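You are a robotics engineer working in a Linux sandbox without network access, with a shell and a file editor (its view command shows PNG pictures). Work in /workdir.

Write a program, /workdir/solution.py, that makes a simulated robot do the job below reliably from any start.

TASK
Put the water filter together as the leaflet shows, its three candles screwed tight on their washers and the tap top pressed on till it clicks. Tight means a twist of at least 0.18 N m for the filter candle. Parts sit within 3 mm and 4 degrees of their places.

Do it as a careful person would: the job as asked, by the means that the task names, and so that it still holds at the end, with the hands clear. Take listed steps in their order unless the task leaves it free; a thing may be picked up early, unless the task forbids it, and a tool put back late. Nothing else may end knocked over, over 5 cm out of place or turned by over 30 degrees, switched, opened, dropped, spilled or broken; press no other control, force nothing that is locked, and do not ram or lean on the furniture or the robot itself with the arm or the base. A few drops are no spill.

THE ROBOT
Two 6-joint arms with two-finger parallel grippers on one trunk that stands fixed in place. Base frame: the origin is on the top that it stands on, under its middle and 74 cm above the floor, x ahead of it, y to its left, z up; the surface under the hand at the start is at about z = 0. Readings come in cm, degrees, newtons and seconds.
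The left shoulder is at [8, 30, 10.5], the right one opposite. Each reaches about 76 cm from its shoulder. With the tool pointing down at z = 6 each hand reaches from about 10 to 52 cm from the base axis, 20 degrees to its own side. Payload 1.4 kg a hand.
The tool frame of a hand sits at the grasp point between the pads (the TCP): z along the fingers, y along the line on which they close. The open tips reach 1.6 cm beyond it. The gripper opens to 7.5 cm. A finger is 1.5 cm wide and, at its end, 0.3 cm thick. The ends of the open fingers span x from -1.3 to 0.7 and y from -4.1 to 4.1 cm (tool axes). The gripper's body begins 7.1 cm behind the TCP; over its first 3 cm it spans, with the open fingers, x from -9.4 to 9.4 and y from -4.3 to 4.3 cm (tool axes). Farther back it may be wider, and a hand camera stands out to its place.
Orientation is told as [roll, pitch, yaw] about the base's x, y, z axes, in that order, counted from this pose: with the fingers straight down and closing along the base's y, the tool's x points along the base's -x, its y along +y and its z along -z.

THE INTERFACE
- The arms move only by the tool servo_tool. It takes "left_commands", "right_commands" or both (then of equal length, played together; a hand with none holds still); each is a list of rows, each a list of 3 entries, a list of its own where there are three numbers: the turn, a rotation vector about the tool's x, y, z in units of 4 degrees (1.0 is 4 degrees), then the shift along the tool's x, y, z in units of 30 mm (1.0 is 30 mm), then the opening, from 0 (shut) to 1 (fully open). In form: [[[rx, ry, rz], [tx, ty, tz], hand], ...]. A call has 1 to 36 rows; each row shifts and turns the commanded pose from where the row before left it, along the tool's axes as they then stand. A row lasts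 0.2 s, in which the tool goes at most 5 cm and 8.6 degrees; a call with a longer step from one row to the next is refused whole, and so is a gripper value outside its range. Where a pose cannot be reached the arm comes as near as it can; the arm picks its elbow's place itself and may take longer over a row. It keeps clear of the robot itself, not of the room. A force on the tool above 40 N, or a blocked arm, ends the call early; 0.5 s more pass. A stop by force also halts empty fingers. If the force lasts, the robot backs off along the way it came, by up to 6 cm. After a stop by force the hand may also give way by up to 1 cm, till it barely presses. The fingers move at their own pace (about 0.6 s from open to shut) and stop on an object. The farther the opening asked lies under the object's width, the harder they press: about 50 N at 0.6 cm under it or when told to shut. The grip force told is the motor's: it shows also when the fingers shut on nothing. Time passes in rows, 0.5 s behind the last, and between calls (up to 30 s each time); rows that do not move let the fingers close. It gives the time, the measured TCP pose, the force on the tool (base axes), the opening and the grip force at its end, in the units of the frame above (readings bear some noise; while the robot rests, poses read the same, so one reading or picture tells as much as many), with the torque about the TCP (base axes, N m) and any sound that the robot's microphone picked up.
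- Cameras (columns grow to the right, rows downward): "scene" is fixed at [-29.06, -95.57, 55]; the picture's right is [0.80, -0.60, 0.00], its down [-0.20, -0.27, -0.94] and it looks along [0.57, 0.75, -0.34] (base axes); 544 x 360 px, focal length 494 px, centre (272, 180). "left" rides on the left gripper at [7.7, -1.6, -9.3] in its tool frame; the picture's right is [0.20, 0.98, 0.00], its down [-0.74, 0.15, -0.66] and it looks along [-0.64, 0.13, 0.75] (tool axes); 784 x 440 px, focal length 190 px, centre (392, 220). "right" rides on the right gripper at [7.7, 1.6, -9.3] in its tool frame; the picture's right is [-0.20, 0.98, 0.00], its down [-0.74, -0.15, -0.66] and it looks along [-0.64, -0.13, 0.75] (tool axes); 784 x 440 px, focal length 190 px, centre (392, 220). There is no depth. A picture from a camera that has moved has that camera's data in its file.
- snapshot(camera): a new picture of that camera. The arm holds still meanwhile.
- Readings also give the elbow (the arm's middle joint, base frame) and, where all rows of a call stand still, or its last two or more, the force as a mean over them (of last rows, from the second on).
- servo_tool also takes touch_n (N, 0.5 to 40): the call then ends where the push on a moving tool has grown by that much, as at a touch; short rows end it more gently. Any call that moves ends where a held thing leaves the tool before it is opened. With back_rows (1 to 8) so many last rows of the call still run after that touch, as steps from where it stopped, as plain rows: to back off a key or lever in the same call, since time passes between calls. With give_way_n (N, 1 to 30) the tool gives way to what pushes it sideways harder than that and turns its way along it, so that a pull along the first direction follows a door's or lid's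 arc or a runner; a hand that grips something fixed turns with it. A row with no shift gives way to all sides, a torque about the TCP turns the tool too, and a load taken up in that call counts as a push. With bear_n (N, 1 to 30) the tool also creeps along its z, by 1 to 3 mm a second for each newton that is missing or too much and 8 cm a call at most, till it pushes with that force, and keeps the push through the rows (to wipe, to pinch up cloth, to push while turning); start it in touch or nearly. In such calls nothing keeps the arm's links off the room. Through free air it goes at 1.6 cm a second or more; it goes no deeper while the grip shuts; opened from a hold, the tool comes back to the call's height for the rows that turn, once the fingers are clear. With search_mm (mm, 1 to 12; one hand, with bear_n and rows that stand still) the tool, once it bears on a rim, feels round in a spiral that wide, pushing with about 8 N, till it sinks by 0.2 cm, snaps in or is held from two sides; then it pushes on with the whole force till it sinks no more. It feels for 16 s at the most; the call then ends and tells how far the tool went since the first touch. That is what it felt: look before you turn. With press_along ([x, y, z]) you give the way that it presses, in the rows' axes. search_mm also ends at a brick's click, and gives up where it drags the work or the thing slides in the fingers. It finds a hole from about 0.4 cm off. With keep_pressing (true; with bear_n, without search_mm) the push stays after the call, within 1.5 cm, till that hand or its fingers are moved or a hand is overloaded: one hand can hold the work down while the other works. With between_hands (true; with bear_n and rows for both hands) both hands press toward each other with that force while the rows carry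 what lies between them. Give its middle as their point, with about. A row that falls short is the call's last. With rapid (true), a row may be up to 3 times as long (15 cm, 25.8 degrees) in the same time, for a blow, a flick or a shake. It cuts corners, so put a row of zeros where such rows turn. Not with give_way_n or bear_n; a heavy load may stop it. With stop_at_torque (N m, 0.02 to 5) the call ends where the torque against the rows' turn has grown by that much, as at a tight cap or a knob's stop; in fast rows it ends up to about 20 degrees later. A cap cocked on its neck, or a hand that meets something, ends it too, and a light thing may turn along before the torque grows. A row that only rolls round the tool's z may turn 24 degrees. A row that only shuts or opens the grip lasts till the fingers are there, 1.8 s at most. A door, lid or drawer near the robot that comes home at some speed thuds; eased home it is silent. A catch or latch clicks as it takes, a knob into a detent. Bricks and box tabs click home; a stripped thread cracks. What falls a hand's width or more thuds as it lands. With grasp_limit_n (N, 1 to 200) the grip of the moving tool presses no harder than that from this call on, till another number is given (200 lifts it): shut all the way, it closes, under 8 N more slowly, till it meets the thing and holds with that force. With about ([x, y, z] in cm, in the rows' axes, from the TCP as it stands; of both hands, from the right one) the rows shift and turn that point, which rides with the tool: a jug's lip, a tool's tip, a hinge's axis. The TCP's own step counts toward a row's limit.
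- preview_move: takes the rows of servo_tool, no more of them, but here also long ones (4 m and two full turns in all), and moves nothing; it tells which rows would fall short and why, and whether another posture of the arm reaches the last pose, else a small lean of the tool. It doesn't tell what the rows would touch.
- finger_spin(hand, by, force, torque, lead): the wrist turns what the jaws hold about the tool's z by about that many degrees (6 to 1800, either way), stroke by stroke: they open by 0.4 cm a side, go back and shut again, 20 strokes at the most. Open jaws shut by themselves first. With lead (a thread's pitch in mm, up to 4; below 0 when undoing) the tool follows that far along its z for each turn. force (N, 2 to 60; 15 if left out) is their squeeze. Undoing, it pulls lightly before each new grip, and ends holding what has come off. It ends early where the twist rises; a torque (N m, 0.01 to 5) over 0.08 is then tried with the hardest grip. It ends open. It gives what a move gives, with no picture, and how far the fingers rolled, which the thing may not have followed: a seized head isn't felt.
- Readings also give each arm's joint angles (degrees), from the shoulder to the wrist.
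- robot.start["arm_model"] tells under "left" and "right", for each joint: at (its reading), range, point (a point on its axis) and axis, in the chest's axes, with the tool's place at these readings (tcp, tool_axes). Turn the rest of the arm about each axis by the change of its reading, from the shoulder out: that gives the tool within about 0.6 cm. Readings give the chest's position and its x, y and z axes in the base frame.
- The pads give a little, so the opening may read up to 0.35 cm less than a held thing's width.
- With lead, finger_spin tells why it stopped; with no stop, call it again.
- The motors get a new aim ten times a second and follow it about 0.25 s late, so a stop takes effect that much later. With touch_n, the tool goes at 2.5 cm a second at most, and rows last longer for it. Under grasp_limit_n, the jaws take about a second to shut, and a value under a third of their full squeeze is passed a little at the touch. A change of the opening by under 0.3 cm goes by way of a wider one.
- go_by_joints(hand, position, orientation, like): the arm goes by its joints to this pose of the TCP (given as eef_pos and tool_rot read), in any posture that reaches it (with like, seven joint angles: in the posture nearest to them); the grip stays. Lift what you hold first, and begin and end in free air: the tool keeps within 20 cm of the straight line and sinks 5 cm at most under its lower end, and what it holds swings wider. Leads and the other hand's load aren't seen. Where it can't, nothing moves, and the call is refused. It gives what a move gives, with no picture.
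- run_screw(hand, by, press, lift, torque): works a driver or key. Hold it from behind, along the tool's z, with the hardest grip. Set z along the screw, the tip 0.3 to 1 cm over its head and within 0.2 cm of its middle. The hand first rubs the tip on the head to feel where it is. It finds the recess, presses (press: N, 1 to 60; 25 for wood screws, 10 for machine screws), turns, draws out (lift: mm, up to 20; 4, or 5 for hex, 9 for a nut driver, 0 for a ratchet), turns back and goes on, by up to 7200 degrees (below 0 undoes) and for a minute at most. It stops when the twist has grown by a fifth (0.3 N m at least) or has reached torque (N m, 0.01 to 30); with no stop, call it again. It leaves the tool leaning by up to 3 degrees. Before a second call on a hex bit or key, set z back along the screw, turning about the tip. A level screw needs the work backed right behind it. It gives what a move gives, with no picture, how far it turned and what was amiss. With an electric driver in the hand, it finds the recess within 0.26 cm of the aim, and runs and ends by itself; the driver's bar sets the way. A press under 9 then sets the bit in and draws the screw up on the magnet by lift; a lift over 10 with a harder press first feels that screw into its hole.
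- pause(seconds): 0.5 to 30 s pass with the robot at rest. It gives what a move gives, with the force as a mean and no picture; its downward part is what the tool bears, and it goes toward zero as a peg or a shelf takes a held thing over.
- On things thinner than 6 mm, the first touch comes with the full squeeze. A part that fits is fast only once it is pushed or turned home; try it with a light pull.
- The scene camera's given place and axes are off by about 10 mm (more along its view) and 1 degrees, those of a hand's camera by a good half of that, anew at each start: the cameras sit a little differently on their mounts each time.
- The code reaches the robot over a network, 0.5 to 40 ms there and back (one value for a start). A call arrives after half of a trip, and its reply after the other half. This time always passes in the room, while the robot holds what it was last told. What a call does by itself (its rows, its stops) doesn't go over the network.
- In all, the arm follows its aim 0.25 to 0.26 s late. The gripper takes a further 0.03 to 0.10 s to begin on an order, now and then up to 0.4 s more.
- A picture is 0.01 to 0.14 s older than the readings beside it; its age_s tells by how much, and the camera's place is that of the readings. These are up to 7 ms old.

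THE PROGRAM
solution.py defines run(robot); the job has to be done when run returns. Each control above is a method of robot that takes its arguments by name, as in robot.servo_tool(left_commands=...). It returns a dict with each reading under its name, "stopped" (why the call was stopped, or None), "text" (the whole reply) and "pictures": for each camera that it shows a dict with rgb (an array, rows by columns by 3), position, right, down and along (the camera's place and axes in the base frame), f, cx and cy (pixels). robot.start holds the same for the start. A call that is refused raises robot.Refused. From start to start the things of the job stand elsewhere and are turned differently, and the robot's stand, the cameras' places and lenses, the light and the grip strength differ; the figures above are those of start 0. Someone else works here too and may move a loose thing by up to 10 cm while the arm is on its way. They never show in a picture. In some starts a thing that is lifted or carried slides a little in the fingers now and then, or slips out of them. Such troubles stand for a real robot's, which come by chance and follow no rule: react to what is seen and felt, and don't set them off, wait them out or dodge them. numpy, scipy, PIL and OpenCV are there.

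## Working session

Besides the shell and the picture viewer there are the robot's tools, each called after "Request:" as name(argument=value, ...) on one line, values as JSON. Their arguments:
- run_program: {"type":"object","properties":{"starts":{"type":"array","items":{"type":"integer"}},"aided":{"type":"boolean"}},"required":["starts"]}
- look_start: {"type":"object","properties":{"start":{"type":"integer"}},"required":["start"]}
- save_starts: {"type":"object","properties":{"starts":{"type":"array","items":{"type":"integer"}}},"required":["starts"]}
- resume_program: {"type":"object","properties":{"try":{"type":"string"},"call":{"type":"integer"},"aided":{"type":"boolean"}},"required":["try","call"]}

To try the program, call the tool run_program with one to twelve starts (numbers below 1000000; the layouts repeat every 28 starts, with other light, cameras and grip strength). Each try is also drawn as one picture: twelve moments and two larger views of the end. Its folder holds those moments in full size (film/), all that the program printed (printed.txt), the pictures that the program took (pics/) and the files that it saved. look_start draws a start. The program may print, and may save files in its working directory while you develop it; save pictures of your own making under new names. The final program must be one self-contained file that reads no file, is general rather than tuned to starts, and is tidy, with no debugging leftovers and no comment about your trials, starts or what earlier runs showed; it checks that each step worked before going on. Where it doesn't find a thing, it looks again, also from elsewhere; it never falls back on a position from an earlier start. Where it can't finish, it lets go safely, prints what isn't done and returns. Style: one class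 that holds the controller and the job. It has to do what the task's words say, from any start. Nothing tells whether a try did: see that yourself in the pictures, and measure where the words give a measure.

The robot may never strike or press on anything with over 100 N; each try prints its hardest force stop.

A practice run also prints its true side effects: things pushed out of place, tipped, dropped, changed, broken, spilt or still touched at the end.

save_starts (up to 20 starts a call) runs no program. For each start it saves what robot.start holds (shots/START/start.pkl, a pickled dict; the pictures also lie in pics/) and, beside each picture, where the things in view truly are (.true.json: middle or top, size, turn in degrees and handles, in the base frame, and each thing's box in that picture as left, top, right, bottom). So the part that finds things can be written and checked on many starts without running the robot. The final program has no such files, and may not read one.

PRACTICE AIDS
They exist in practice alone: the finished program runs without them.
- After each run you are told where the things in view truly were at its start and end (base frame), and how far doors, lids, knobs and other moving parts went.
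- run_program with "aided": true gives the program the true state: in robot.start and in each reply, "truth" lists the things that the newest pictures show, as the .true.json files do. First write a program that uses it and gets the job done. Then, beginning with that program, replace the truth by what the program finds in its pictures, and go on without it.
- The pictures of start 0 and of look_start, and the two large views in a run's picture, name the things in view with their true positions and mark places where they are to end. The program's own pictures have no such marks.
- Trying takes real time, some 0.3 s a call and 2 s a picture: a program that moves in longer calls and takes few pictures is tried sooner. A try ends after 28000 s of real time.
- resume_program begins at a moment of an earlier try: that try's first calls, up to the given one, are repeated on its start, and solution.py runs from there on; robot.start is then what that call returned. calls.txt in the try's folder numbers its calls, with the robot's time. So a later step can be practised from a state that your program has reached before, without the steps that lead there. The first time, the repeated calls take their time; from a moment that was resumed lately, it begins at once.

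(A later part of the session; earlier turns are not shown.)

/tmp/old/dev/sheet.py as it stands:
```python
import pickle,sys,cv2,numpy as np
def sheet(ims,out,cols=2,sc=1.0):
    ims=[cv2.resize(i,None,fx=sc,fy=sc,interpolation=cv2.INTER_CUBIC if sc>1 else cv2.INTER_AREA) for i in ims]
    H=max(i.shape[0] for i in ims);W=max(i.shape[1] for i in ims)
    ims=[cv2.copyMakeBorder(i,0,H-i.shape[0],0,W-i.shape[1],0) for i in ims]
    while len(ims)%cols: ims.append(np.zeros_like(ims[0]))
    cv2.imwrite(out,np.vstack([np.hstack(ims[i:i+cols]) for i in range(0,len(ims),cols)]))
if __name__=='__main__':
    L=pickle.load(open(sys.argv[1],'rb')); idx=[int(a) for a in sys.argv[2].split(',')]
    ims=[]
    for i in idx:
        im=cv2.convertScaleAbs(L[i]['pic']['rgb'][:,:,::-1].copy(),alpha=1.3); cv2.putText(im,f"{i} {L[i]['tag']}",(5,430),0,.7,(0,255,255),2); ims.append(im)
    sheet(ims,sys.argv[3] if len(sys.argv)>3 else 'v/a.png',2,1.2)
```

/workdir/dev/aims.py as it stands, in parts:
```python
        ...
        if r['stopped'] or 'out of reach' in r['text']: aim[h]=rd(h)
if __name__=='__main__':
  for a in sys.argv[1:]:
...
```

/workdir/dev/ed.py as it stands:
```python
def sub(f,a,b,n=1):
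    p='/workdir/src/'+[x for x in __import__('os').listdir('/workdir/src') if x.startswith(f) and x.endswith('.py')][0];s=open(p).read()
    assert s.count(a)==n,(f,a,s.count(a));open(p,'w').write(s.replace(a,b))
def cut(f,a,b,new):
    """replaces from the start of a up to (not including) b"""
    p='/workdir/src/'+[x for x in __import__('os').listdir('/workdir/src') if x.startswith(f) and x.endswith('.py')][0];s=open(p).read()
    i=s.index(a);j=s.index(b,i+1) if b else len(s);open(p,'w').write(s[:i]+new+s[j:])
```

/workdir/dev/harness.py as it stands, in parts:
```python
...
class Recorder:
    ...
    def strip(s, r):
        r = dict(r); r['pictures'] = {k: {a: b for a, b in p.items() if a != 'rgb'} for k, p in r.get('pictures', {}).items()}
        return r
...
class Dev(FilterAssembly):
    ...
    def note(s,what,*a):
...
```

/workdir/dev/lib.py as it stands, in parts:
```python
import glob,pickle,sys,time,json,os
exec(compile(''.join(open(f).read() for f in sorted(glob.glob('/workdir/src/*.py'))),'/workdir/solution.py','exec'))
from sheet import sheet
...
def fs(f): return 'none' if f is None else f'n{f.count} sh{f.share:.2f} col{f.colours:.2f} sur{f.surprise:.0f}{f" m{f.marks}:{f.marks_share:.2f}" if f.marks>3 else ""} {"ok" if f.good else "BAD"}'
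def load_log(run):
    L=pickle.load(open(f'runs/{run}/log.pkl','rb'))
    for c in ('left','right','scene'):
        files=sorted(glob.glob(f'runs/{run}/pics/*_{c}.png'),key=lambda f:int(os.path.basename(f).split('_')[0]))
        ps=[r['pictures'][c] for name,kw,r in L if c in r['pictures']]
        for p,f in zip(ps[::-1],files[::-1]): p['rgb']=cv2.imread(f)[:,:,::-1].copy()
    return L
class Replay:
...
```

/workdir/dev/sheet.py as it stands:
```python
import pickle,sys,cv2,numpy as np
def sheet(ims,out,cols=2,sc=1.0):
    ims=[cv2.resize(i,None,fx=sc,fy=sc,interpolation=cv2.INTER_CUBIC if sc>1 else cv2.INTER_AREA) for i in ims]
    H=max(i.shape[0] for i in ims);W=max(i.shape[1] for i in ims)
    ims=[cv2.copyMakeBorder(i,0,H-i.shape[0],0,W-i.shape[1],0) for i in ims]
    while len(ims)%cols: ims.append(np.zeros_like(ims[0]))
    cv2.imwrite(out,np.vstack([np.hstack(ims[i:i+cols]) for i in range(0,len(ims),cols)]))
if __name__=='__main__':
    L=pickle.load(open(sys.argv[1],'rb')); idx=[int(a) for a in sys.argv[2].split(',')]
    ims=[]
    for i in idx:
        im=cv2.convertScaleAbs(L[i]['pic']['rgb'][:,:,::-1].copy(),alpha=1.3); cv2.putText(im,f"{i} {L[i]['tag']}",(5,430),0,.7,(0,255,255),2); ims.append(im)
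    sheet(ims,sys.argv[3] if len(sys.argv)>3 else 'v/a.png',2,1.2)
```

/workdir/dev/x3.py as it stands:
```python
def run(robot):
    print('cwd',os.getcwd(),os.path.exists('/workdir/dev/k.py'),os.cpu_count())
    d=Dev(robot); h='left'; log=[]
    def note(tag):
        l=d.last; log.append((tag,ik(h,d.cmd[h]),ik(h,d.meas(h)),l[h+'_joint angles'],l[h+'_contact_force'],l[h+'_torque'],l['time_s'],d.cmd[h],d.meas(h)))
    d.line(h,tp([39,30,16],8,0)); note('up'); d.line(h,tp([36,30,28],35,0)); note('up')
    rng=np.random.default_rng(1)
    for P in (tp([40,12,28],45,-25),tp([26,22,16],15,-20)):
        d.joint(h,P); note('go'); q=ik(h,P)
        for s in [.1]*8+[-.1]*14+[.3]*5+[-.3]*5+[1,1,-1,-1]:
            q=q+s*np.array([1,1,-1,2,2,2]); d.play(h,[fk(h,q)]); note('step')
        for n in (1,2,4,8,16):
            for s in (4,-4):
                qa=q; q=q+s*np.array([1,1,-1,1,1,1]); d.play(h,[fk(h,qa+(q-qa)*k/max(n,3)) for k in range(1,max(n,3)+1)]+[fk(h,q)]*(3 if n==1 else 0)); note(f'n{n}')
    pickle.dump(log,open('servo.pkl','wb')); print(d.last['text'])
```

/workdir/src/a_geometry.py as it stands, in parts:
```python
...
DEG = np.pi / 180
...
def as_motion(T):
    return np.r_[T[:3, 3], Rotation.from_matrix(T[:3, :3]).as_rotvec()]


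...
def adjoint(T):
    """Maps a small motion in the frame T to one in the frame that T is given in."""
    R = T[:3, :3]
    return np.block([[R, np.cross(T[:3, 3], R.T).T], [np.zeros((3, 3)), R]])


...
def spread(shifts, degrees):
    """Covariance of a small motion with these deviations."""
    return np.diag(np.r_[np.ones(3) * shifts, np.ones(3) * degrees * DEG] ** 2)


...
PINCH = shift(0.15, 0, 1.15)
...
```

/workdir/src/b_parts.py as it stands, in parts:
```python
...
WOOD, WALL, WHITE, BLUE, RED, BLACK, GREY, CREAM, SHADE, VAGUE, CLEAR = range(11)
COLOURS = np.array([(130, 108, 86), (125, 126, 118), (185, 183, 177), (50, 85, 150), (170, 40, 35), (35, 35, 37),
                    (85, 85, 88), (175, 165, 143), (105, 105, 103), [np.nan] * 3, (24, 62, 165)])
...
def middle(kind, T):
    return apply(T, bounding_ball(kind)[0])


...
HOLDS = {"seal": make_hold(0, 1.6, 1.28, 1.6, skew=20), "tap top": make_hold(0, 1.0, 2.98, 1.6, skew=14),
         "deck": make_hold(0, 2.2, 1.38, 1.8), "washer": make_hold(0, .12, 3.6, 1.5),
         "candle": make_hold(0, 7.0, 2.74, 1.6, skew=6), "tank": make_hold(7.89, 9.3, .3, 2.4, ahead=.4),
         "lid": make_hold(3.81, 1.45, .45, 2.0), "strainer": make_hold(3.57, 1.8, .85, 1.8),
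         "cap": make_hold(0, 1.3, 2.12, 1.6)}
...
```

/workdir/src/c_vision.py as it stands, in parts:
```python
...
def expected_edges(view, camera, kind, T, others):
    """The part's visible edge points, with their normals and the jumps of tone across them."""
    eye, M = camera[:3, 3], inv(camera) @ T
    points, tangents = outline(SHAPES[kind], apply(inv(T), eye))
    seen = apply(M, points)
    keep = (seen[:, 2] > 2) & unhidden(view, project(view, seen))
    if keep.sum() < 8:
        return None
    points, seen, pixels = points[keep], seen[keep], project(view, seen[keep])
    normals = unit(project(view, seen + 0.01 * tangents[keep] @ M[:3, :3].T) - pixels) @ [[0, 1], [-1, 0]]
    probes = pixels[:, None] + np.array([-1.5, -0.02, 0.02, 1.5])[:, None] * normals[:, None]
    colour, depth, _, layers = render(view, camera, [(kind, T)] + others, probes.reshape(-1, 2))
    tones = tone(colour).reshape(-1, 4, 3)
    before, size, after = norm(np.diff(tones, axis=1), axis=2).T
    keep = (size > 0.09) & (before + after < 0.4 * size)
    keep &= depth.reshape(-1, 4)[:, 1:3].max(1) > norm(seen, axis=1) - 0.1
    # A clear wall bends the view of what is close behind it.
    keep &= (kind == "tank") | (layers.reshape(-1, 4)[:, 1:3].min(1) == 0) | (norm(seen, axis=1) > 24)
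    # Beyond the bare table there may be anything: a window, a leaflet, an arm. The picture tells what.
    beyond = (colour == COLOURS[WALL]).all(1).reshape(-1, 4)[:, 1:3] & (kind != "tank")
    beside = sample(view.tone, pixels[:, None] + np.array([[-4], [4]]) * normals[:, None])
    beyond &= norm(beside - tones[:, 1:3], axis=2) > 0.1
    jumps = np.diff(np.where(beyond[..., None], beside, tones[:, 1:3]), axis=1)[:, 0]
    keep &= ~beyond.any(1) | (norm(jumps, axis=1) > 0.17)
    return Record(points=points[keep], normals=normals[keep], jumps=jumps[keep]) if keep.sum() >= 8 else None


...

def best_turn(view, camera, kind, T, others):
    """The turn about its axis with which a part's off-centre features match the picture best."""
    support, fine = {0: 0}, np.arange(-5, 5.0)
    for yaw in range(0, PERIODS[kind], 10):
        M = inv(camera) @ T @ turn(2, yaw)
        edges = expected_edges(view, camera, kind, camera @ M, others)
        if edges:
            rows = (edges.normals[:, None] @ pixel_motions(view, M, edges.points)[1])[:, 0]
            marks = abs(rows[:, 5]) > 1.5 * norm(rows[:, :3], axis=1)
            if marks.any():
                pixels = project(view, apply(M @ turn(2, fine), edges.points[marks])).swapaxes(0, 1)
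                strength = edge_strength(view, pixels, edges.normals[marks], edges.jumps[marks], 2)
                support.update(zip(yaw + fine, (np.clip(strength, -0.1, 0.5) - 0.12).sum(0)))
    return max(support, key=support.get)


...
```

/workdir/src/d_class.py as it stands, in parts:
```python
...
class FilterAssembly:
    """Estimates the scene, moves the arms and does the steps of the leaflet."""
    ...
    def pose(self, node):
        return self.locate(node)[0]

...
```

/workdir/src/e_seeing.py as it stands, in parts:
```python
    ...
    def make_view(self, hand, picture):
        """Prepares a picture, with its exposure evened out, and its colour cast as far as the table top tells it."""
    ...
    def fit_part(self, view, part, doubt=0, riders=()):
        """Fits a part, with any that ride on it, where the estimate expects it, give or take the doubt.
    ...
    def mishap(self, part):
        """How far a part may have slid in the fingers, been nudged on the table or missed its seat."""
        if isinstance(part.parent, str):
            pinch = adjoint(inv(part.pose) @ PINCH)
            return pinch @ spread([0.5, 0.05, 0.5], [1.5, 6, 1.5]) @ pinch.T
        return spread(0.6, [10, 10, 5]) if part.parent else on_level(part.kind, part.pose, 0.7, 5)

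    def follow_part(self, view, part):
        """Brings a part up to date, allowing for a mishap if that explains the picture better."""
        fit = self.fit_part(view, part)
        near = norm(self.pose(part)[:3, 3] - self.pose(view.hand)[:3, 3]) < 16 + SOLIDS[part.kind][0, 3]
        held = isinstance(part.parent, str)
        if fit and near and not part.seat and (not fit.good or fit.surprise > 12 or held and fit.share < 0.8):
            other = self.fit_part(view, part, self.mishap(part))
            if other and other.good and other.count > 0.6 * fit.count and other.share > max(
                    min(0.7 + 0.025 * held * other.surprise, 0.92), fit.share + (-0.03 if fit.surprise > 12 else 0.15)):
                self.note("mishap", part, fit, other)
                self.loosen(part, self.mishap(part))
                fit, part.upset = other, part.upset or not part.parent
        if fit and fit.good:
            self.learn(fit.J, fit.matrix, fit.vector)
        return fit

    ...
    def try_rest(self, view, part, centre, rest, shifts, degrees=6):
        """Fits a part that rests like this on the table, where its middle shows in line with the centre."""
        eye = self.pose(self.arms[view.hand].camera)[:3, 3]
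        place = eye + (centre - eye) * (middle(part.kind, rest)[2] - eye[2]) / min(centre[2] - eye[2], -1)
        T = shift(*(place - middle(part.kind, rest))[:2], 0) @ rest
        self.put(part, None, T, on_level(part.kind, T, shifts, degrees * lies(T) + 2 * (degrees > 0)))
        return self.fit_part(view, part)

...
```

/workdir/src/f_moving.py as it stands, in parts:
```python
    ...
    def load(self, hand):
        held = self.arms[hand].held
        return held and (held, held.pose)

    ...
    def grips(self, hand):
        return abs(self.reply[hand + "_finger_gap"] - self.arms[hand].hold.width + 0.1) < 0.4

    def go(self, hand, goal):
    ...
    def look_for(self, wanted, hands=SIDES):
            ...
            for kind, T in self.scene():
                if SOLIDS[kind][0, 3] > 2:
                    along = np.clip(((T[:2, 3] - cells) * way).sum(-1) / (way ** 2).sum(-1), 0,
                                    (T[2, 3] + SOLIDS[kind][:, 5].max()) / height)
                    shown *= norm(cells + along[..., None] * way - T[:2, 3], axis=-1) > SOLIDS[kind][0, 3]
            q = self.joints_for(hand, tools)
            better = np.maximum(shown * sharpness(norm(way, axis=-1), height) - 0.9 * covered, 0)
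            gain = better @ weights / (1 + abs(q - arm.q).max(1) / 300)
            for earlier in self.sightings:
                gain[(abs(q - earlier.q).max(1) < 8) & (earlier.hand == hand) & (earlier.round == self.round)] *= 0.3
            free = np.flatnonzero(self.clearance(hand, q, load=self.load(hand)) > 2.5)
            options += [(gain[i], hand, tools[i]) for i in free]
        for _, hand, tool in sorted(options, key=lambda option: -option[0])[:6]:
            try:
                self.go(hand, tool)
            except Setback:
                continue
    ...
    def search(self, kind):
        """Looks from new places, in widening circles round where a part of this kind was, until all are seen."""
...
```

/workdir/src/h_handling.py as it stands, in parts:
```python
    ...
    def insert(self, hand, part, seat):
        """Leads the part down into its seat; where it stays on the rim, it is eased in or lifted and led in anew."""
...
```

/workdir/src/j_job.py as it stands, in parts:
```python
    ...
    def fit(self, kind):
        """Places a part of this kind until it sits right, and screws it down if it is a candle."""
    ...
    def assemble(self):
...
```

View /workdir/v/a.png

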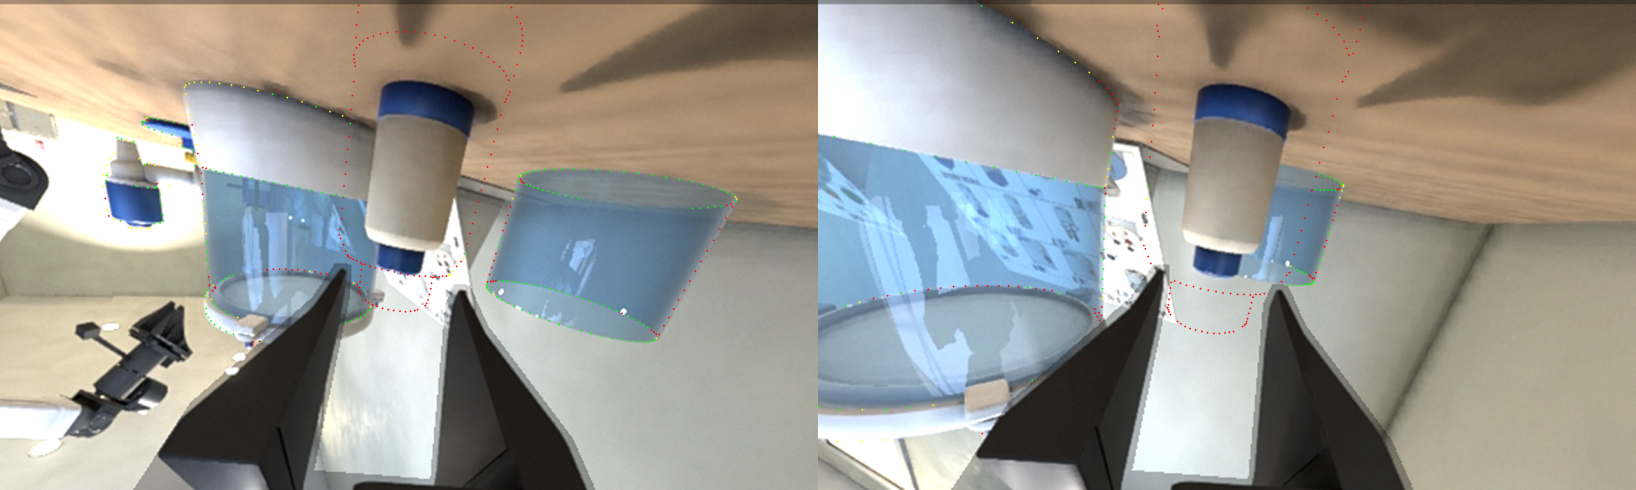

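```bash
cd /workdir && df -h /tmp | tail -1 && cat dev/ed.py && cat > dev/dump.py <<'EOF'
# dump.py RUN... : replays runs with the code that made them and saves the looks with a held part
import glob,pickle,sys,os
SRC=os.environ['SRC']
src=open('/workdir/dev/lib.py').read().replace('/workdir/src/',SRC+'/')
sys.path.insert(0,'/workdir/dev');exec(src)
from multiprocessing import Pool
def one(run):
    L=load_log(run);R=Replay(L)
    class J(FilterAssembly):
        def look(s,hand,picture=None):
            picture=picture or s.robot.snapshot(camera=hand)["pictures"][hand]
            if s.arms[hand].held:
                st={**{k:v for k,v in vars(s).items() if k not in('robot','room')},'sightings':[Record(hand=x.hand,q=x.q,round=x.round) for x in s.sightings]}
                pickle.dump((st,hand,picture,L[R.n][2].get('truth')),open(f'/tmp/held/{run}_{R.n:04d}_{s.arms[hand].held.kind.replace(" ","")}.pkl','wb'))
            return super().look(hand,picture)
    try: J(R).assemble()
    except AssertionError as e: print(run,'diverged',e)
    return run,R.n,len(L)
os.makedirs('/tmp/held',exist_ok=True)
for r in Pool(2).imap(one,sys.argv[1:]): print(r)
EOF
SRC=/tmp/src_bak4 timeout 570 python3 dev/dump.py 036_start76 036_start91 036_start94 036_start96 036_start90 036_start93; ls /tmp/held | wc -l
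```

```text
/dev/vda        252G   13G   69G  16% /
def sub(f,a,b,n=1):
    p='/workdir/src/'+[x for x in __import__('os').listdir('/workdir/src') if x.startswith(f) and x.endswith('.py')][0];s=open(p).read()
    assert s.count(a)==n,(f,a,s.count(a));open(p,'w').write(s.replace(a,b))
def cut(f,a,b,new):
    """replaces from the start of a up to (not including) b"""
    p='/workdir/src/'+[x for x in __import__('os').listdir('/workdir/src') if x.startswith(f) and x.endswith('.py')][0];s=open(p).read()
    i=s.index(a);j=s.index(b,i+1) if b else len(s);open(p,'w').write(s[:i]+new+s[j:])
The water filter is put together.
The water filter is put together.
The water filter is put together.
The water filter is put together.
The water filter is put together.
The water filter is put together.
('036_start76', 629, 630)
('036_start91', 813, 814)
('036_start94', 643, 644)
('036_start96', 602, 603)
('036_start90', 563, 564)
('036_start93', 561, 562)
352
```

```bash
cd /workdir && diff -r src /tmp/src_bak4 && echo "src unchanged since bak4"; ls /tmp/held | sed 's/.*_//' | sort | uniq -c
```

```text
src unchanged since bak4
     65 candle.pkl
     28 cap.pkl
     18 deck.pkl
     18 lid.pkl
     26 seal.pkl
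     23 strainer.pkl
     84 tank.pkl
     24 taptop.pkl
     66 washer.pkl
```

```bash
cd /workdir && cat > dev/held.py <<'EOF'
from lib import *
from multiprocessing import Pool
def one(f):
    st,hand,pic,truth=pickle.load(open(f,'rb'))
    job=FilterAssembly.__new__(FilterAssembly);vars(job).update(st);job.room=None
    v=job.make_view(hand,pic);p=job.arms[hand].held
    a=job.fit_part(v,p);o=job.fit_part(v,p,job.mishap(p));took=[]
    job.note=lambda w,*b:took.append(w)
    H=job.pose(hand);p0=p.pose
    job.follow_part(v,p)
    if not a or not o: return f[14:-4],'none'
    rel=as_motion(inv(PINCH)@inv(H)@o.pose@inv(p0)@PINCH)
    return f[14:-4],f'{fs(a)} mf{a.misfit:.2f} | {fs(o)} mf{o.misfit:.2f} {rel[:3]} {(rel[3:]/DEG).round(1)} {"TAKEN" if took else ""}'
if __name__=='__main__':
    for f,o in Pool(2).imap(one,sorted(f for a in sys.argv[1:] for f in glob.glob(f'/tmp/held/*{a}*.pkl'))): print(f,o.replace(' col1.00',''))
EOF
cd dev && cat > _e.py <<'EOF'
from ed import *
sub('e_','''        eye = self.pose(self.arms[view.hand].camera)[:3, 3]
        place = eye + (centre - eye) * (middle(part.kind, rest)[2] - eye[2]) / min(centre[2] - eye[2], -1)
''','''        way = centre - self.pose(self.arms[view.hand].camera)[:3, 3]
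        place = centre + way * (middle(part.kind, rest)[2] - centre[2]) * way[2] / (way[2] ** 2 + 9)
''')
sub('f_','''        return abs(self.reply[hand + "_finger_gap"] - self.arms[hand].hold.width + 0.1) < 0.4
''','''        gap = self.reply[hand + "_finger_gap"]
        return gap > 0.15 and abs(gap - self.arms[hand].hold.width + 0.1) < 0.4
''')
sub('c_','''    keep = (size > 0.09) & (before + after < 0.4 * size)
    keep &= depth.reshape(-1, 4)[:, 1:3].max(1) > norm(seen, axis=1) - 0.1
    # A clear wall bends the view of what is close behind it.
    keep &= (kind == "tank") | (layers.reshape(-1, 4)[:, 1:3].min(1) == 0) | (norm(seen, axis=1) > 24)
    # Beyond the bare table there may be anything: a window, a leaflet, an arm. The picture tells what.
    beyond = (colour == COLOURS[WALL]).all(1).reshape(-1, 4)[:, 1:3] & (kind != "tank")
''','''    layers, far = layers.reshape(-1, 4)[:, 1:3], norm(seen, axis=1) > 24
    keep = (size > 0.09) & (depth.reshape(-1, 4)[:, 1:3].max(1) > norm(seen, axis=1) - 0.1)
    beyond = (colour == COLOURS[WALL]).all(1).reshape(-1, 4)[:, 1:3]
    if kind == "tank":
        # From close by, its sides shine and show only against the table.
        keep &= far | (np.ptp(layers, axis=1) < 2) | ~beyond.any(1)
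    else:
        # A clear wall bends the view of what is close behind it.
        keep &= (before + after < 0.4 * size) & (far | (layers.min(1) == 0))
    # Beyond the bare table there may be anything: a window, a leaflet, an arm. The picture tells what.
    beyond &= kind != "tank"
''')
EOF
python3 _e.py && cd .. && python3 dev/held.py tank | awk 'NR%1==0' | grep -v "start91_06[1-6]" | cut -c1-170
```

```text
start76_0474_tank n104 sh0.78 col0.99 sur2 ok mf0.77 | n104 sh0.78 col0.99 sur2 ok mf0.79 [ 0.02 -0.11  0.05] [-1.4 -0.2 -0.2] 
start76_0476_tank n96 sh0.43 sur72 BAD mf1.38 | n98 sh0.73 sur5 ok mf1.00 [ 0.28 -0.17 -0.22] [-1.8 -5.4 -0.4] 
start76_0478_tank n96 sh0.36 sur53 BAD mf1.52 | n98 sh0.66 sur6 ok mf1.03 [ 0.32 -0.18 -0.32] [-2.1 -5.5 -0.7] 
start76_0480_tank n96 sh0.62 sur9 ok mf1.07 | n98 sh0.61 sur6 ok mf1.04 [ 0.35 -0.2  -0.29] [-1.7 -5.4  0. ] 
start76_0482_tank n94 sh0.65 sur15 ok mf1.03 | n95 sh0.73 sur14 ok mf1.02 [ 0.42 -0.34 -0.39] [-2.2 -5.7 -0.2] 
start76_0484_tank n78 sh0.71 sur3 ok mf1.05 | n81 sh0.66 sur1 ok mf1.07 [ 0.32 -0.02 -0.22] [-1.2 -5.7  0.8] 
start76_0491_tank n81 sh0.74 sur4 ok mf1.05 | n81 sh0.72 sur1 ok mf1.04 [-0.04 -0.07  0.12] [-0.6  0.2  0.4] 
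start76_0493_tank n33 sh0.29 sur1 BAD mf1.71 | n81 sh0.74 sur3 ok mf1.00 [-0.24 -0.12  0.38] [-0.6  0.2  0.4] 
start76_0495_tank n83 sh0.77 sur6 ok mf1.01 | n86 sh0.68 sur3 ok mf1.08 [ 0.12 -0.13  0.12] [-1.5 -5.4  1.2] 
start76_0497_tank n96 sh0.73 sur15 ok mf1.03 | n95 sh0.72 sur15 ok mf0.96 [ 0.38 -0.36 -0.29] [-2.5 -5.6  0.2] 
start76_0499_tank n81 sh0.70 sur4 ok mf1.08 | n33 sh0.54 sur0 BAD mf1.32 [0.07 0.   0.25] [-0.3 -3.7  0.8] 
start76_0503_tank n72 sh0.75 sur3 ok mf0.98 | n81 sh0.70 sur2 ok mf1.05 [ 0.22 -0.09 -0.04] [-1.6 -5.5  1.1] 
start76_0505_tank n78 sh0.72 sur3 ok mf1.05 | n79 sh0.71 sur2 ok mf1.03 [ 0.27 -0.06 -0.14] [-1.7 -5.5  0.9] 
start76_0509_tank n82 sh0.72 sur3 ok mf1.05 | n82 sh0.73 sur3 ok mf1.04 [ 0.11 -0.13  0.1 ] [-1.7 -5.4  1.2] 
start76_0511_tank n80 sh0.72 col0.99 sur1 ok mf1.06 | n82 sh0.74 col0.99 sur0 ok mf1.04 [ 0.04 -0.03 -0.06] [-0.2 -0.1 -0.1] 
start76_0513_tank n89 sh0.62 col0.99 sur6 ok mf1.14 | n88 sh0.66 col0.99 sur3 ok mf1.09 [ 0.12 -0.13  0.1 ] [-1.5 -5.3  1.2] 
start76_0515_tank n99 sh0.74 sur6 ok mf0.99 | n101 sh0.69 sur2 ok mf0.99 [ 0.36 -0.07 -0.37] [-1.6 -5.6 -0.1] 
start76_0517_tank n110 sh0.61 sur3 ok mf1.02 | n110 sh0.63 sur2 ok mf0.95 [ 0.16 -0.09  0.17] [-0.7 -4.6  0.7] 
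start76_0532_tank n87 sh0.88 sur6 ok mf0.57 | n87 sh0.86 sur3 ok mf0.57 [ 0.11  0.15 -0.06] [ 1.6 -0.1  0.1] 
start76_0534_tank n78 sh0.88 col0.98 sur2 ok mf0.56 | n79 sh0.89 col0.97 sur1 ok mf0.57 [-0.02  0.08  0.05] [0.7 0.  0. ] 
start76_0536_tank n78 sh0.88 col0.97 sur1 ok mf0.54 | n78 sh0.91 col0.97 sur1 ok mf0.50 [-0.01  0.06  0.03] [ 0.3  0.  -0.1] 
start76_0538_tank n59 sh0.85 col0.97 sur2 ok mf0.67 | n62 sh0.82 col0.97 sur1 ok mf0.77 [-0.11  0.07  0.13] [0.4 0.  0.2] 
start90_0472_tank n98 sh0.89 col0.99 sur4 ok mf0.56 | n98 sh0.88 col0.99 sur2 ok mf0.59 [ 0.02 -0.14  0.16] [-1.  -0.1 -0.4] 
start90_0474_tank n91 sh0.77 sur1 ok mf0.84 | n89 sh0.76 sur0 ok mf0.85 [ 0.06 -0.06 -0.08] [ 0.2 -0.2  0.2] 
start90_0476_tank n70 sh0.76 sur5 ok mf0.93 | n70 sh0.71 sur1 ok mf0.90 [-0.07 -0.09  0.07] [-0.2 -0.1 -0.1] 
start91_0128_tank n131 sh0.75 col0.99 sur5 ok mf0.88 | n131 sh0.77 col0.99 sur1 ok mf0.88 [-0.4  -0.05  0.15] [0.1 0.  1.1] 
start91_0130_tank n130 sh0.78 col0.99 sur1 ok mf0.92 | n130 sh0.79 col0.99 sur0 ok mf0.92 [-0.   -0.05  0.  ] [-0.1  0.1  0.1] 
start91_0569_tank n97 sh0.81 sur5 ok mf0.75 | n97 sh0.81 sur3 ok mf0.74 [ 0.11 -0.16 -0.06] [-1.3 -0.4 -0.7] 
start91_0571_tank n93 sh0.64 sur23 ok mf1.16 | n93 sh0.78 sur0 ok mf0.88 [ 0.   -0.04  0.16] [-0.2 -1.9 -0. ] TAKEN
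start91_0573_tank n73 sh0.56 sur12 BAD mf1.37 | n74 sh0.68 sur1 ok mf1.01 [-0.    0.07  0.15] [ 0.2 -1.9  0.5] 
start91_0580_tank n72 sh0.49 sur7 BAD mf1.41 | n74 sh0.64 sur0 ok mf1.06 [ 0.05 -0.01  0.1 ] [-0.2 -2.   0.4] 
start91_0582_tank n72 sh0.51 sur12 BAD mf1.40 | n72 sh0.67 sur0 ok mf1.08 [ 0.04 -0.03  0.11] [-0.1 -2.   0.4] 
start91_0586_tank n72 sh0.52 sur9 BAD mf1.37 | n74 sh0.76 sur2 ok mf0.95 [0.03 0.1  0.11] [ 0.5 -1.9  0.9] TAKEN
start91_0588_tank n73 sh0.45 sur10 BAD mf1.52 | n71 sh0.61 sur0 ok mf1.13 [ 0.04 -0.01  0.12] [-0.2 -2.   0.5] 
start91_0592_tank n72 sh0.55 sur12 BAD mf1.37 | n73 sh0.71 sur1 ok mf0.97 [0.03 0.09 0.1 ] [ 0.6 -1.9  1. ] 
start91_0594_tank n72 sh0.49 sur11 BAD mf1.44 | n73 sh0.72 sur1 ok mf1.01 [ 0.06 -0.06  0.1 ] [-0.2 -2.1  0.4] 
start91_0601_tank n72 sh0.53 sur13 BAD mf1.37 | n73 sh0.70 sur0 ok mf1.00 [ 0.05 -0.03  0.11] [-0.3 -2.1  0.4] 
start91_0603_tank n77 sh0.62 sur20 ok mf1.23 | n76 sh0.71 sur1 ok mf0.88 [ 0.04 -0.05  0.12] [-0.4 -2.2  0.2] 
start91_0605_tank n93 sh0.62 sur30 ok mf1.22 | n93 sh0.73 sur1 ok mf0.91 [ 0.03 -0.08  0.14] [-0.1 -2.1  0.2] TAKEN
start91_0607_tank n73 sh0.53 sur11 BAD mf1.36 | n74 sh0.64 sur1 ok mf1.07 [0.05 0.09 0.07] [ 0.7 -2.   0.8] 
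start91_0671_tank n99 sh0.13 col0.54 sur0 BAD mf1.86 | n96 sh0.27 col0.51 sur3 BAD mf1.68 [-0.57 -0.01 -0.53] [-0.3 -4.2  0.1] 
start91_0674_tank n104 sh0.25 col0.52 sur3 BAD mf1.71 | n104 sh0.28 col0.53 sur2 BAD mf1.69 [ 0.29 -0.07  0.33] [-0.1 -9.1  0.2] 
start91_0676_tank n94 sh0.08 col0.44 sur3 BAD mf1.91 | n82 sh0.07 col0.44 sur1 BAD mf1.93 [ 0.61  0.02 -0.05] [-0.7  6.9  0.4] 
start91_0678_tank n89 sh0.11 col0.44 sur2 BAD mf1.90 | n88 sh0.09 col0.42 sur6 BAD mf1.93 [ 0.9   0.07 -0.05] [-2.  15.7  2.3] 
start91_0680_tank n92 sh0.10 col0.40 sur6 BAD mf1.91 | n91 sh0.08 col0.41 sur3 BAD mf1.92 [0.69 0.02 0.32] [-0.5 11.3  0.6] 
start91_0682_tank n94 sh0.04 col0.45 sur2 BAD mf1.96 | n91 sh0.02 col0.46 sur3 BAD mf1.98 [ 0.23  0.06 -0.17] [-2.   5.7  2.8] 
start91_0684_tank n100 sh0.14 col0.33 sur2 BAD mf1.83 | n109 sh0.22 col0.46 sur24 BAD mf1.76 [2.95 0.1  1.76] [ -0.  -13.1  -0.4] 
start91_0686_tank n109 sh0.12 col0.58 sur1 BAD mf1.88 | n113 sh0.16 col0.89 sur16 m20:0.10 BAD mf1.84 [ 2.42 -0.02  1.24] [ -2.1 -15.4   0.9] 
start91_0701_tank n74 sh0.83 sur5 ok mf0.68 | n74 sh0.91 sur5 ok mf0.57 [-0.19  0.12  0.38] [ 4.8 -0.4  3.3] 
start91_0703_tank n68 sh0.91 col0.98 sur3 ok mf0.55 | n68 sh0.91 col0.98 sur1 ok mf0.57 [-0.15  0.05  0.21] [1.4 0.  1.2] 
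start91_0705_tank n54 sh0.84 col0.98 sur2 ok mf0.69 | n53 sh0.80 col0.98 sur1 ok mf0.63 [-0.24  0.05  0.25] [0.7 0.1 0.8] 
start93_0476_tank n82 sh0.91 sur8 ok mf0.50 | n82 sh0.91 sur5 ok mf0.49 [ 0.13  0.18 -0.09] [ 1.6 -0.3  1. ] 
start93_0478_tank n75 sh0.79 col0.99 sur33 BAD mf0.81 | n75 sh0.93 col0.99 sur1 ok mf0.48 [0.02 0.07 0.14] [ 0.3 -2.3 -0. ] TAKEN
start93_0480_tank n59 sh0.90 col0.98 sur1 ok mf0.60 | n59 sh0.90 col0.98 sur1 ok mf0.60 [0.01 0.07 0.03] [0.5 0.  0.2] 
start94_0520_tank n91 sh0.82 col0.99 sur7 ok mf0.69 | n91 sh0.84 col0.99 sur4 ok mf0.67 [ 0.12 -0.16 -0.17] [-1.9 -0.8 -0.6] 
start94_0523_tank n86 sh0.71 sur3 ok mf0.94 | n86 sh0.72 sur1 ok mf0.89 [ 0.01 -0.07 -0.04] [-0.1 -0.2 -0.2] 
start94_0525_tank n86 sh0.77 sur1 ok mf0.90 | n86 sh0.77 sur1 ok mf0.87 [-0.01 -0.07  0.03] [-0.7 -0.1 -0.3] 
start94_0527_tank n67 sh0.72 sur0 ok mf1.01 | n68 sh0.72 sur0 ok mf1.00 [-0.09 -0.03  0.07] [ 0.1  0.1 -0.1] 
start94_0552_tank n87 sh0.75 sur3 ok mf0.91 | n88 sh0.78 sur2 ok mf0.84 [-0.23 -0.06  0.61] [-4.9  0.  -2.6] 
start94_0554_tank n87 sh0.77 sur2 ok mf0.81 | n87 sh0.78 sur1 ok mf0.81 [-0.08 -0.06  0.22] [-1.9 -0.1 -0.9] 
start94_0556_tank n70 sh0.65 sur0 ok mf1.04 | n70 sh0.72 sur1 ok mf0.99 [-0.14 -0.04  0.29] [-2.2 -0.1 -1.3] 
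start96_0491_tank n93 sh0.92 sur5 ok mf0.58 | n93 sh0.93 sur3 ok mf0.55 [ 0.06 -0.16  0.14] [-1.8 -0.1 -0.2] 
start96_0493_tank n87 sh0.78 sur3 ok mf0.79 | n87 sh0.82 sur2 ok mf0.73 [ 0.05 -0.11 -0.01] [-0.9 -0.2 -0.2] 
start96_0495_tank n88 sh0.39 sur13 BAD mf1.54 | n91 sh0.77 sur1 ok mf0.77 [ 0.09 -0.04  0.22] [-0.1 -3.8 -0.5] TAKEN
start96_0497_tank n71 sh0.70 sur2 ok mf0.90 | n71 sh0.74 sur0 ok mf0.92 [-0.09  0.03  0.08] [0.3 0.1 0.2] 
```

```bash
cd /workdir && python3 dev/held.py candle cap deck lid seal strainer taptop washer > /tmp/held.txt; wc -l /tmp/held.txt; python3 - <<'EOF'
import re
for l in open('/tmp/held.txt'):
    m=re.findall(r'mf([0-9.]+)',l)
    if len(m)<2 or float(m[0])-float(m[1])>.12 or 'TAKEN' in l or 'BAD' in l.split('|')[0]: print(l.strip()[:180])
EOF
grep -h MISHAP runs/036_*/notes.txt | cut -c1-170
```

```text
268 /tmp/held.txt
start76_0380_candle n81 sh0.67 col0.98 sur1 ok mf0.92 | n83 sh0.79 col0.98 sur3 ok mf0.78 [-0.25 -0.07  0.56] [-0.4  4.8  0.4]
start90_0519_strainer n17 sh0.73 sur0 ok mf0.88 | n28 sh0.96 sur12 ok mf0.34 [ 0.3  -0.04 -0.15] [-3.9 11.4  5.8] TAKEN
start90_0523_strainer n20 sh0.82 col0.88 sur2 ok mf0.65 | n19 sh0.86 col0.87 sur1 ok mf0.52 [-0.06  0.06  0.07] [ 0.6  0.9 -0.6]
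start91_0040_seal none
start91_0042_seal none
start91_0044_seal none
start91_0177_deck n100 sh0.74 sur6 m29:0.55 ok mf0.77 | n99 sh0.96 sur4 m26:0.96 ok mf0.38 [ 0.03  0.   -0.03] [-1.8 -0.  -2.4] TAKEN
start91_0277_candle n115 sh0.77 col0.98 sur41 BAD mf0.81 | n112 sh0.84 col0.98 sur1 ok mf0.69 [0.13 0.03 0.26] [ 0.2  0.8 -0.3] TAKEN
start91_0753_strainer n30 sh0.68 col0.96 sur4 ok mf1.03 | n20 sh0.74 col0.96 sur0 ok mf0.79 [0.11 0.   0.03] [ 0.1  2.1 -0.2]
start94_0607_strainer n29 sh0.70 col0.92 sur1 ok mf0.99 | n33 sh0.89 col0.90 sur2 ok mf0.53 [ 0.18 -0.05 -0.29] [ 0.   3.8 -0.6] TAKEN
start96_0080_deck n155 sh0.91 sur96 m98:0.90 BAD mf0.69 | n156 sh0.89 sur2 m99:0.87 ok mf0.60 [0.14 0.01 0.2 ] [ 1.1 -0.3  1.5] TAKEN
start96_0543_strainer n52 sh0.53 sur4 BAD mf1.40 | n52 sh0.48 sur1 BAD mf1.41 [-0.14  0.06  0.13] [-0.1 -1.7  0.6]
start96_0545_strainer n25 sh0.60 sur1 BAD mf1.16 | n15 sh0.12 sur0 BAD mf1.87 [-0.05  0.   -0.03] [-0.   0.1  0. ]
579 MISHAP strainer None n125 sh0.95 col1.00 sur20 ok -> n125 sh0.94 col1.00 sur5 ok [-0.37  1.6   0.04] [-0.  -0.3  0.1]
145 MISHAP base None n90 sh0.75 col0.84 sur14 ok -> n78 sh0.78 col0.84 sur8 m6:0.55 ok [0.52 0.38 0.06] [ 0.9  0.  -0.6]
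267 MISHAP candle None n70 sh0.08 col0.71 sur2 BAD -> n63 sh0.86 col0.94 sur3 ok [-0.8   0.87  0.05] [ 0.  0. -0.]
177 MISHAP deck left n100 sh0.74 col1.00 sur6 m29:0.55 ok -> n99 sh0.96 col1.00 sur4 m26:0.96 ok [-0.04 -0.02  0.01] [0.2 0.1 2.9]
277 MISHAP candle left n115 sh0.77 col0.98 sur41 BAD -> n115 sh0.82 col0.98 sur1 ok [-0.01  0.03 -0.28] [0.9 0.3 0.1]
669 MISHAP tank left n105 sh0.61 col0.98 sur36 BAD -> n109 sh0.75 col0.99 sur1 ok [ 0.46 -0.13 -0.09] [-0.3 -2.4  0.2]
691 MISHAP tank None n83 sh0.84 col1.00 sur28 ok -> n84 sh0.85 col1.00 sur6 ok [ 0.87  1.52 -0.05] [-0.1  0.   0.1]
784 MISHAP base None n52 sh0.76 col0.87 sur17 m13:0.76 ok -> n53 sh0.73 col0.87 sur13 m14:0.61 ok [0.11 0.43 0.56] [ 0.3 -0.5 -0. ]
429 MISHAP candle right n41 sh0.83 col0.75 sur12 ok -> n46 sh0.85 col0.76 sur1 ok [ 0.34 -0.1  -0.45] [-0.7 -2.2  0. ]
572 MISHAP strainer right n69 sh0.84 col1.00 sur17 ok -> n69 sh0.85 col1.00 sur2 ok [ 0.17  0.17 -0.11] [ 3.4 -1.3 -0.2]
478 MISHAP tank left n83 sh0.73 col0.99 sur33 BAD -> n85 sh0.84 col0.99 sur1 ok [ 0.46  0.14 -0.09] [ 0.3 -2.3 -0.2]
160 MISHAP base None n90 sh0.56 col0.98 sur2 m7:0.60 BAD -> n122 sh0.73 col0.98 sur2 m12:0.59 ok [-0.08  0.   -0.23] [ 0.2  0.4 -3.4]
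547 MISHAP tank deck n74 sh0.63 col1.00 sur14 ok -> n73 sh0.73 col1.00 sur1 ok [ 0.46  0.27 -0.15] [ 0.  -2.   0.3]
80 MISHAP deck left n153 sh0.89 col1.00 sur94 m96:0.87 BAD -> n156 sh0.88 col1.00 sur2 m99:0.87 ok [ 0.01 -0.   -0.24] [-0.2 -0.3 -1.8]
495 MISHAP tank left n99 sh0.35 col1.00 sur15 BAD -> n106 sh0.74 col1.00 sur1 ok [ 0.73 -0.3  -0.26] [-1.2 -3.6  0.7]
551 MISHAP cap None n69 sh0.94 col0.98 sur27 ok -> n69 sh0.99 col0.98 sur3 ok [0.53 0.01 0.09] [-0.2  0.2 -0.3]
```

```bash
cd /workdir/dev && cat > _e.py <<'EOF'
from ed import *
sub('e_','''            pinch = adjoint(inv(part.pose) @ PINCH)
            return pinch @ spread([0.5, 0.05, 0.5], [1.5, 6, 1.5]) @ pinch.T
''','''            pinch, by_wall = adjoint(inv(part.pose) @ PINCH), HOLDS[part.kind].radius > 0
            slide = 0.12 if by_wall else 0.5
            return pinch @ spread([slide, 0.05, slide], [1.5, 6, 1.5]) @ pinch.T + by_wall * spread([0, 0, 0.5], 0)
''')
cut('e_','''            if other and other.good and other.count > 0.6 * fit.count and other.share > max(''','''                self.note("mishap"''','''            if other and other.good and explains_better(other, fit, held):
''')
sub('c_','''def best_turn(''','''def explains_better(loose, plain, held):
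    """Whether a fit that allows for a mishap is so much better than the plain one that there has been one."""
    if held and loose.count > 0.8 * plain.count and loose.misfit < plain.misfit - 0.22:
        return True
    least = max(min(0.7 + 0.025 * held * loose.surprise, 0.92), plain.share + (-0.03 if plain.surprise > 12 else 0.15))
    return loose.count > 0.6 * plain.count and loose.share > least


def best_turn(''')
EOF
python3 _e.py && cd .. && python3 dev/held.py tank strainer lid > /tmp/held.txt; python3 - <<'EOF'
import re
for l in open('/tmp/held.txt'):
    m=re.findall(r'mf([0-9.]+)',l)
    if re.search('91_06[1-9]',l): continue
    if len(m)<2 or float(m[0])-float(m[1])>.15 or 'TAKEN' in l or 'BAD' in l.split('|')[0]: print(l.strip()[:180])
EOF
```

```text
start76_0476_tank n96 sh0.43 sur72 BAD mf1.38 | n95 sh0.65 sur9 ok mf1.00 [-0.01 -0.14  0.08] [-4.5 -5.6 -2.7] TAKEN
start76_0478_tank n96 sh0.36 sur53 BAD mf1.52 | n98 sh0.65 col0.99 sur6 ok mf1.04 [ 0.03 -0.12  0.05] [-3.5 -5.4 -2. ] TAKEN
start76_0493_tank n33 sh0.29 sur1 BAD mf1.71 | n79 sh0.69 sur0 ok mf1.06 [ 0.02 -0.02  0.05] [-0.3  0.2  0.6] TAKEN
start90_0519_strainer n17 sh0.73 sur0 ok mf0.88 | n25 sh1.00 sur12 ok mf0.22 [ 0.22 -0.06  0.04] [-2.8 11.6  6.5] TAKEN
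start91_0571_tank n93 sh0.64 sur23 ok mf1.16 | n92 sh0.78 sur1 ok mf0.88 [ 0.06 -0.04  0.08] [ 0.4 -1.9  0.3] TAKEN
start91_0573_tank n73 sh0.56 sur12 BAD mf1.37 | n74 sh0.67 sur1 ok mf0.99 [0.04 0.07 0.09] [ 0.6 -1.9  0.7] TAKEN
start91_0580_tank n72 sh0.49 sur7 BAD mf1.41 | n74 sh0.63 sur0 ok mf1.06 [ 0.05 -0.02  0.09] [ 0.1 -2.   0.5] TAKEN
start91_0582_tank n72 sh0.51 sur12 BAD mf1.40 | n74 sh0.67 sur1 ok mf1.03 [0.04 0.06 0.08] [ 0.4 -2.   0.8] TAKEN
start91_0586_tank n72 sh0.52 sur9 BAD mf1.37 | n74 sh0.71 sur1 ok mf0.99 [0.04 0.07 0.09] [ 0.3 -1.9  0.8] TAKEN
start91_0588_tank n73 sh0.45 sur10 BAD mf1.52 | n74 sh0.63 sur0 ok mf1.12 [0.05 0.02 0.09] [ 0.2 -2.   0.7] TAKEN
start91_0592_tank n72 sh0.55 sur12 BAD mf1.37 | n74 sh0.68 sur1 ok mf1.03 [0.05 0.   0.09] [ 0.2 -2.   0.8] TAKEN
start91_0594_tank n72 sh0.49 sur11 BAD mf1.44 | n75 sh0.63 sur1 ok mf1.06 [0.05 0.05 0.08] [ 0.4 -2.   0.8] TAKEN
start91_0601_tank n72 sh0.53 sur13 BAD mf1.37 | n73 sh0.69 sur1 ok mf1.04 [0.04 0.05 0.1 ] [ 0.5 -2.   0.9] TAKEN
start91_0603_tank n77 sh0.62 sur20 ok mf1.23 | n77 sh0.70 sur0 ok mf0.93 [ 0.05 -0.04  0.1 ] [-0.3 -2.2  0.3] TAKEN
start91_0605_tank n93 sh0.62 sur30 ok mf1.22 | n92 sh0.74 sur2 ok mf0.85 [ 0.06 -0.1   0.09] [ 0.1 -2.1  0.4] TAKEN
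start91_0607_tank n73 sh0.53 sur11 BAD mf1.36 | n73 sh0.69 sur2 ok mf1.03 [0.07 0.1  0.06] [ 0.8 -2.   0.9] TAKEN
start93_0478_tank n75 sh0.79 col0.99 sur33 BAD mf0.81 | n75 sh0.93 col0.99 sur1 ok mf0.48 [0.06 0.07 0.1 ] [ 0.  -2.3 -0.3] TAKEN
start94_0607_strainer n29 sh0.70 col0.92 sur1 ok mf0.99 | n24 sh0.81 col0.91 sur4 ok mf0.70 [ 0.16 -0.01 -0.15] [-1.2  5.2 -1.5] TAKEN
start96_0495_tank n88 sh0.39 sur13 BAD mf1.54 | n91 sh0.78 sur1 ok mf0.75 [ 0.15 -0.05  0.14] [ 0.5 -3.8 -0.1] TAKEN
start96_0543_strainer n52 sh0.53 sur4 BAD mf1.40 | n35 sh0.41 sur2 BAD mf1.54 [0.13 0.   0.11] [ 0.6  6.3 -0.8]
start96_0545_strainer n25 sh0.60 sur1 BAD mf1.16 | n16 sh0.12 sur0 BAD mf1.88 [0.09 0.   0.06] [ 0.  -0.2 -0. ]
```

```bash
cd /workdir && awk '$1>=514 && $1<=560' runs/036_start94/notes.txt | cut -c1-190; awk '$1>=26 && $1<=82' runs/036_start91/notes.txt | grep -v " look " | cut -c1-170
```

```text
514 look left 
516 look left tank n97 sh0.83 col1.00 sur5 ok
518 shut 0.41 59.1 [0.2, 0.4, 1.3] tip 9.25 [([64.9, 14.6, 5.7], 0)]
519 MISS 2.36 [-2.8, 1.0, -2.5]
520 look left tank n95 sh0.82 col0.99 sur6 ok
523 look left candle n40 sh0.49 col0.90 sur1 BAD; tank n95 sh0.64 col1.00 sur3 ok
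525 look left tank n95 sh0.72 col1.00 sur1 ok
527 look left tank n67 sh0.63 col1.00 sur1 ok
527 hover tank est [-0.05 -0.23  1.17] [ 0.1  0.9 -0.1] sig [0.06 0.04 0.05] true [ 0.23 -0.28  1.  ] 1 0 F [0.0, -0.5, -0.5]
528 hover tank est [ 0.06 -0.15  1.33] [ 0.1  0.2 -0.2] sig [0.07 0.06 0.06] true [ 0.23 -0.28  1.2 ] 1 0 F [0.5, -0.4, -0.6]
529 hover tank est [ 0.08 -0.1   1.35] [ 0.1  0.2 -0.2] sig [0.07 0.06 0.06] true [ 0.19 -0.19  1.2 ] 1 0 F [1.3, -1.8, -0.9]
531 lower tank est [-0.01 -0.    0.79] [-0.1 -0.3 -0.2] sig [0.07 0.07 0.08] true [ 0.14 -0.1   0.8 ] 0 0 F [-0.1, -0.9, 1.0] 0.32 0
532 lower tank est [-0.14  0.18  0.32] [ 0.1  0.2 -0.1] sig [0.08 0.08 0.08] true [0.01 0.17 0.2 ] 1 0 F [0.1, 0.3, -1.6] 0.32 0.3
533 lower tank est [-0.01  0.14  0.09] [ 0.  -0.1 -0.1] sig [0.08 0.08 0.09] true [ 0.06  0.08 -0.  ] 0 0 F [-0.2, 0.1, 0.6] -0.35 0
536 MISS 1.31 [0.4, -1.4, 0.4]
537 look left 
537 seated tank est [-0.23  0.21  0.21] [-0.4  2.3 -0. ] sig [0.14 0.09 0.07] true [ 0.06  0.08 -0.  ] 0 0 F [0.4, -1.4, 0.4]
539 look left deck n29 sh0.58 col0.96 sur2 BAD; candle n38 sh0.58 col0.85 sur2 BAD; tank n89 sh0.41 col0.97 sur8 BAD
539 seated tank est [-0.23  0.21  0.21] [-0.5  2.3 -0. ] sig [0.14 0.09 0.07] true [ 0.06  0.08 -0.  ] 0 0 F [1.1, 0.0, 0.9]
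541 look left tank n99 sh0.51 col0.99 sur13 BAD; candle n39 sh0.57 col0.89 sur0 BAD
541 seated tank est [-0.24  0.22  0.21] [-0.4  2.3 -0. ] sig [0.14 0.08 0.07] true [ 0.06  0.08 -0.  ] 0 0 F [-0.4, 0.6, -2.4]
543 look left deck n31 sh0.57 col0.97 sur1 BAD; tank n92 sh0.55 col0.91 sur12 BAD
543 seated tank est [-0.24  0.23  0.21] [-0.4  2.3 -0. ] sig [0.14 0.08 0.07] true [ 0.06  0.08 -0.  ] 0 0 F [-0.5, 0.0, 0.2]
543 SETBACK does not sit right []
543 plan tank [40.7  1.4 16.6] left 1.63  tilt 60 yaw -50 
545 look left 
547 MISHAP tank deck n74 sh0.63 col1.00 sur14 ok -> n73 sh0.73 col1.00 sur1 ok [ 0.46  0.27 -0.15] [ 0.  -2.   0.3]
547 look left 
549 look left tank n78 sh0.58 col1.00 sur6 BAD
550 shut 0.39 58.9 [-0.6, 0.6, 1.1] tip 9.32 [([41.5, 0.7, 22.0], 0)]
551 MISS 0.87 [-1.1, 1.5, -2.2]
552 look left base n8 sh0.00 col1.00 sur0 m7:0.00 BAD; tank n96 sh0.70 col1.00 sur4 ok
554 look left tank n96 sh0.75 col1.00 sur2 ok
556 look left tank n67 sh0.65 col1.00 sur1 ok
556 hover tank est [-0.19 -0.16  1.28] [0.3 0.8 1.3] sig [0.07 0.05 0.05] true [ 0.01 -0.36  1.1 ] 1 0 F [1.1, -1.0, -0.4]
557 hover tank est [-0.06 -0.16  1.33] [0.2 0.3 0. ] sig [0.07 0.06 0.06] true [ 0.14 -0.42  1.2 ] 1 0 F [0.1, -0.2, -0.3]
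558 hover tank est [-0.04 -0.14  1.3 ] [0.1 0.3 0. ] sig [0.07 0.06 0.06] true [ 0.14 -0.42  1.2 ] 1 0 F [-1.5, 0.9, -3.5]
560 lower tank est [ 0.01 -0.02  0.92] [-0.1 -0.4  0.2] sig [0.08 0.07 0.08] true [ 0.07 -0.23  0.9 ] 0 0 F [-0.4, -0.1, -0.8] 0.32 0
27 STUDY seal down 0.48 next up 0.75 dist 19 along -0.28 (0, -69.0)
29 STUDY seal down 0.58 next up 1.08 dist 15 along -0.22 (0, -69.0)
29 plan seal [53.6 -5.4  2.5] right 1.77 side tilt 32 yaw -60 None
31 MOUNT right (np.float64(0.8), np.float64(0.79)) [0 0 0]
33 MOUNT right (np.float64(0.79), np.float64(0.78)) [0 0 0]
38 shut 1.2 52.6 [-0.3, 0.6, 3.3] tip -2.33 [([54.2, -5.7, 1.3], 0)]
39 MISS 0.73 [0.4, 0.0, -0.7]
40 SETBACK no free path for the right hand ['place', 'fetch', 'set_down', 'hover', 'come_near', 'go']
43 TIPPED {'name': 'tap seal', 'centre': [20.9, -12.1, 5.4], 'size': [1.3, 1.3, 2.5], 'yaw': -108.0, 'tilt': 66, 'foot_top_z': [4.1, 6.8]}
45 lower seal est [ 0.06 -0.11 -0.14] [-0.3 -0.1 -0.1] sig [0.27 0.19 0.27] true None 66 None F [0.3, -0.9, 2.7] -0.3 0.0
49 SETBACK the seal needs another grip ['place']
54 STUDY seal 15 0.12 next 180 0.22 dist 15 along -0.02 (90, -91.0)
56 MOUNT right (np.float64(0.87), np.float64(0.66)) [0 0 0]
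56 STUDY seal 0 0.22 next 180 0.39 dist 15 along 0.04 (90, -91.0)
58 STUDY seal 0 0.33 next 180 0.54 dist 15 along -0.03 (90, -91.0)
60 MOUNT right (np.float64(0.87), np.float64(0.66)) [0 0 0]
60 STUDY seal 0 0.42 next 180 0.73 dist 15 along 0.03 (90, -91.0)
62 STUDY seal 0 0.54 next 180 0.91 dist 15 along 0.05 (90, -91.0)
64 STUDY seal 0 0.7 next 180 1.16 dist 15 along 0.02 (90, -91.0)
64 plan seal [ 19.1 -12.1   0.6] left 1.34  tilt 72 yaw -10 
68 MOUNT left (np.float64(0.64), np.float64(1.16)) [0 0 0]
70 MOUNT left (np.float64(0.67), np.float64(1.15)) [0 0 0]
73 SETBACK the left hand was held up ['place', 'fetch', 'pick', 'insist_on_arrival']
75 MOUNT left (np.float64(0.78), np.float64(0.89)) [0 0 0]
75 plan seal [ 19.1 -12.    0.6] right 1.54  tilt 64 yaw 0 
79 MOUNT right (np.float64(0.77), np.float64(0.92)) [0 0 0]
81 MOUNT right (np.float64(0.8), np.float64(0.87)) [0 0 0]
```

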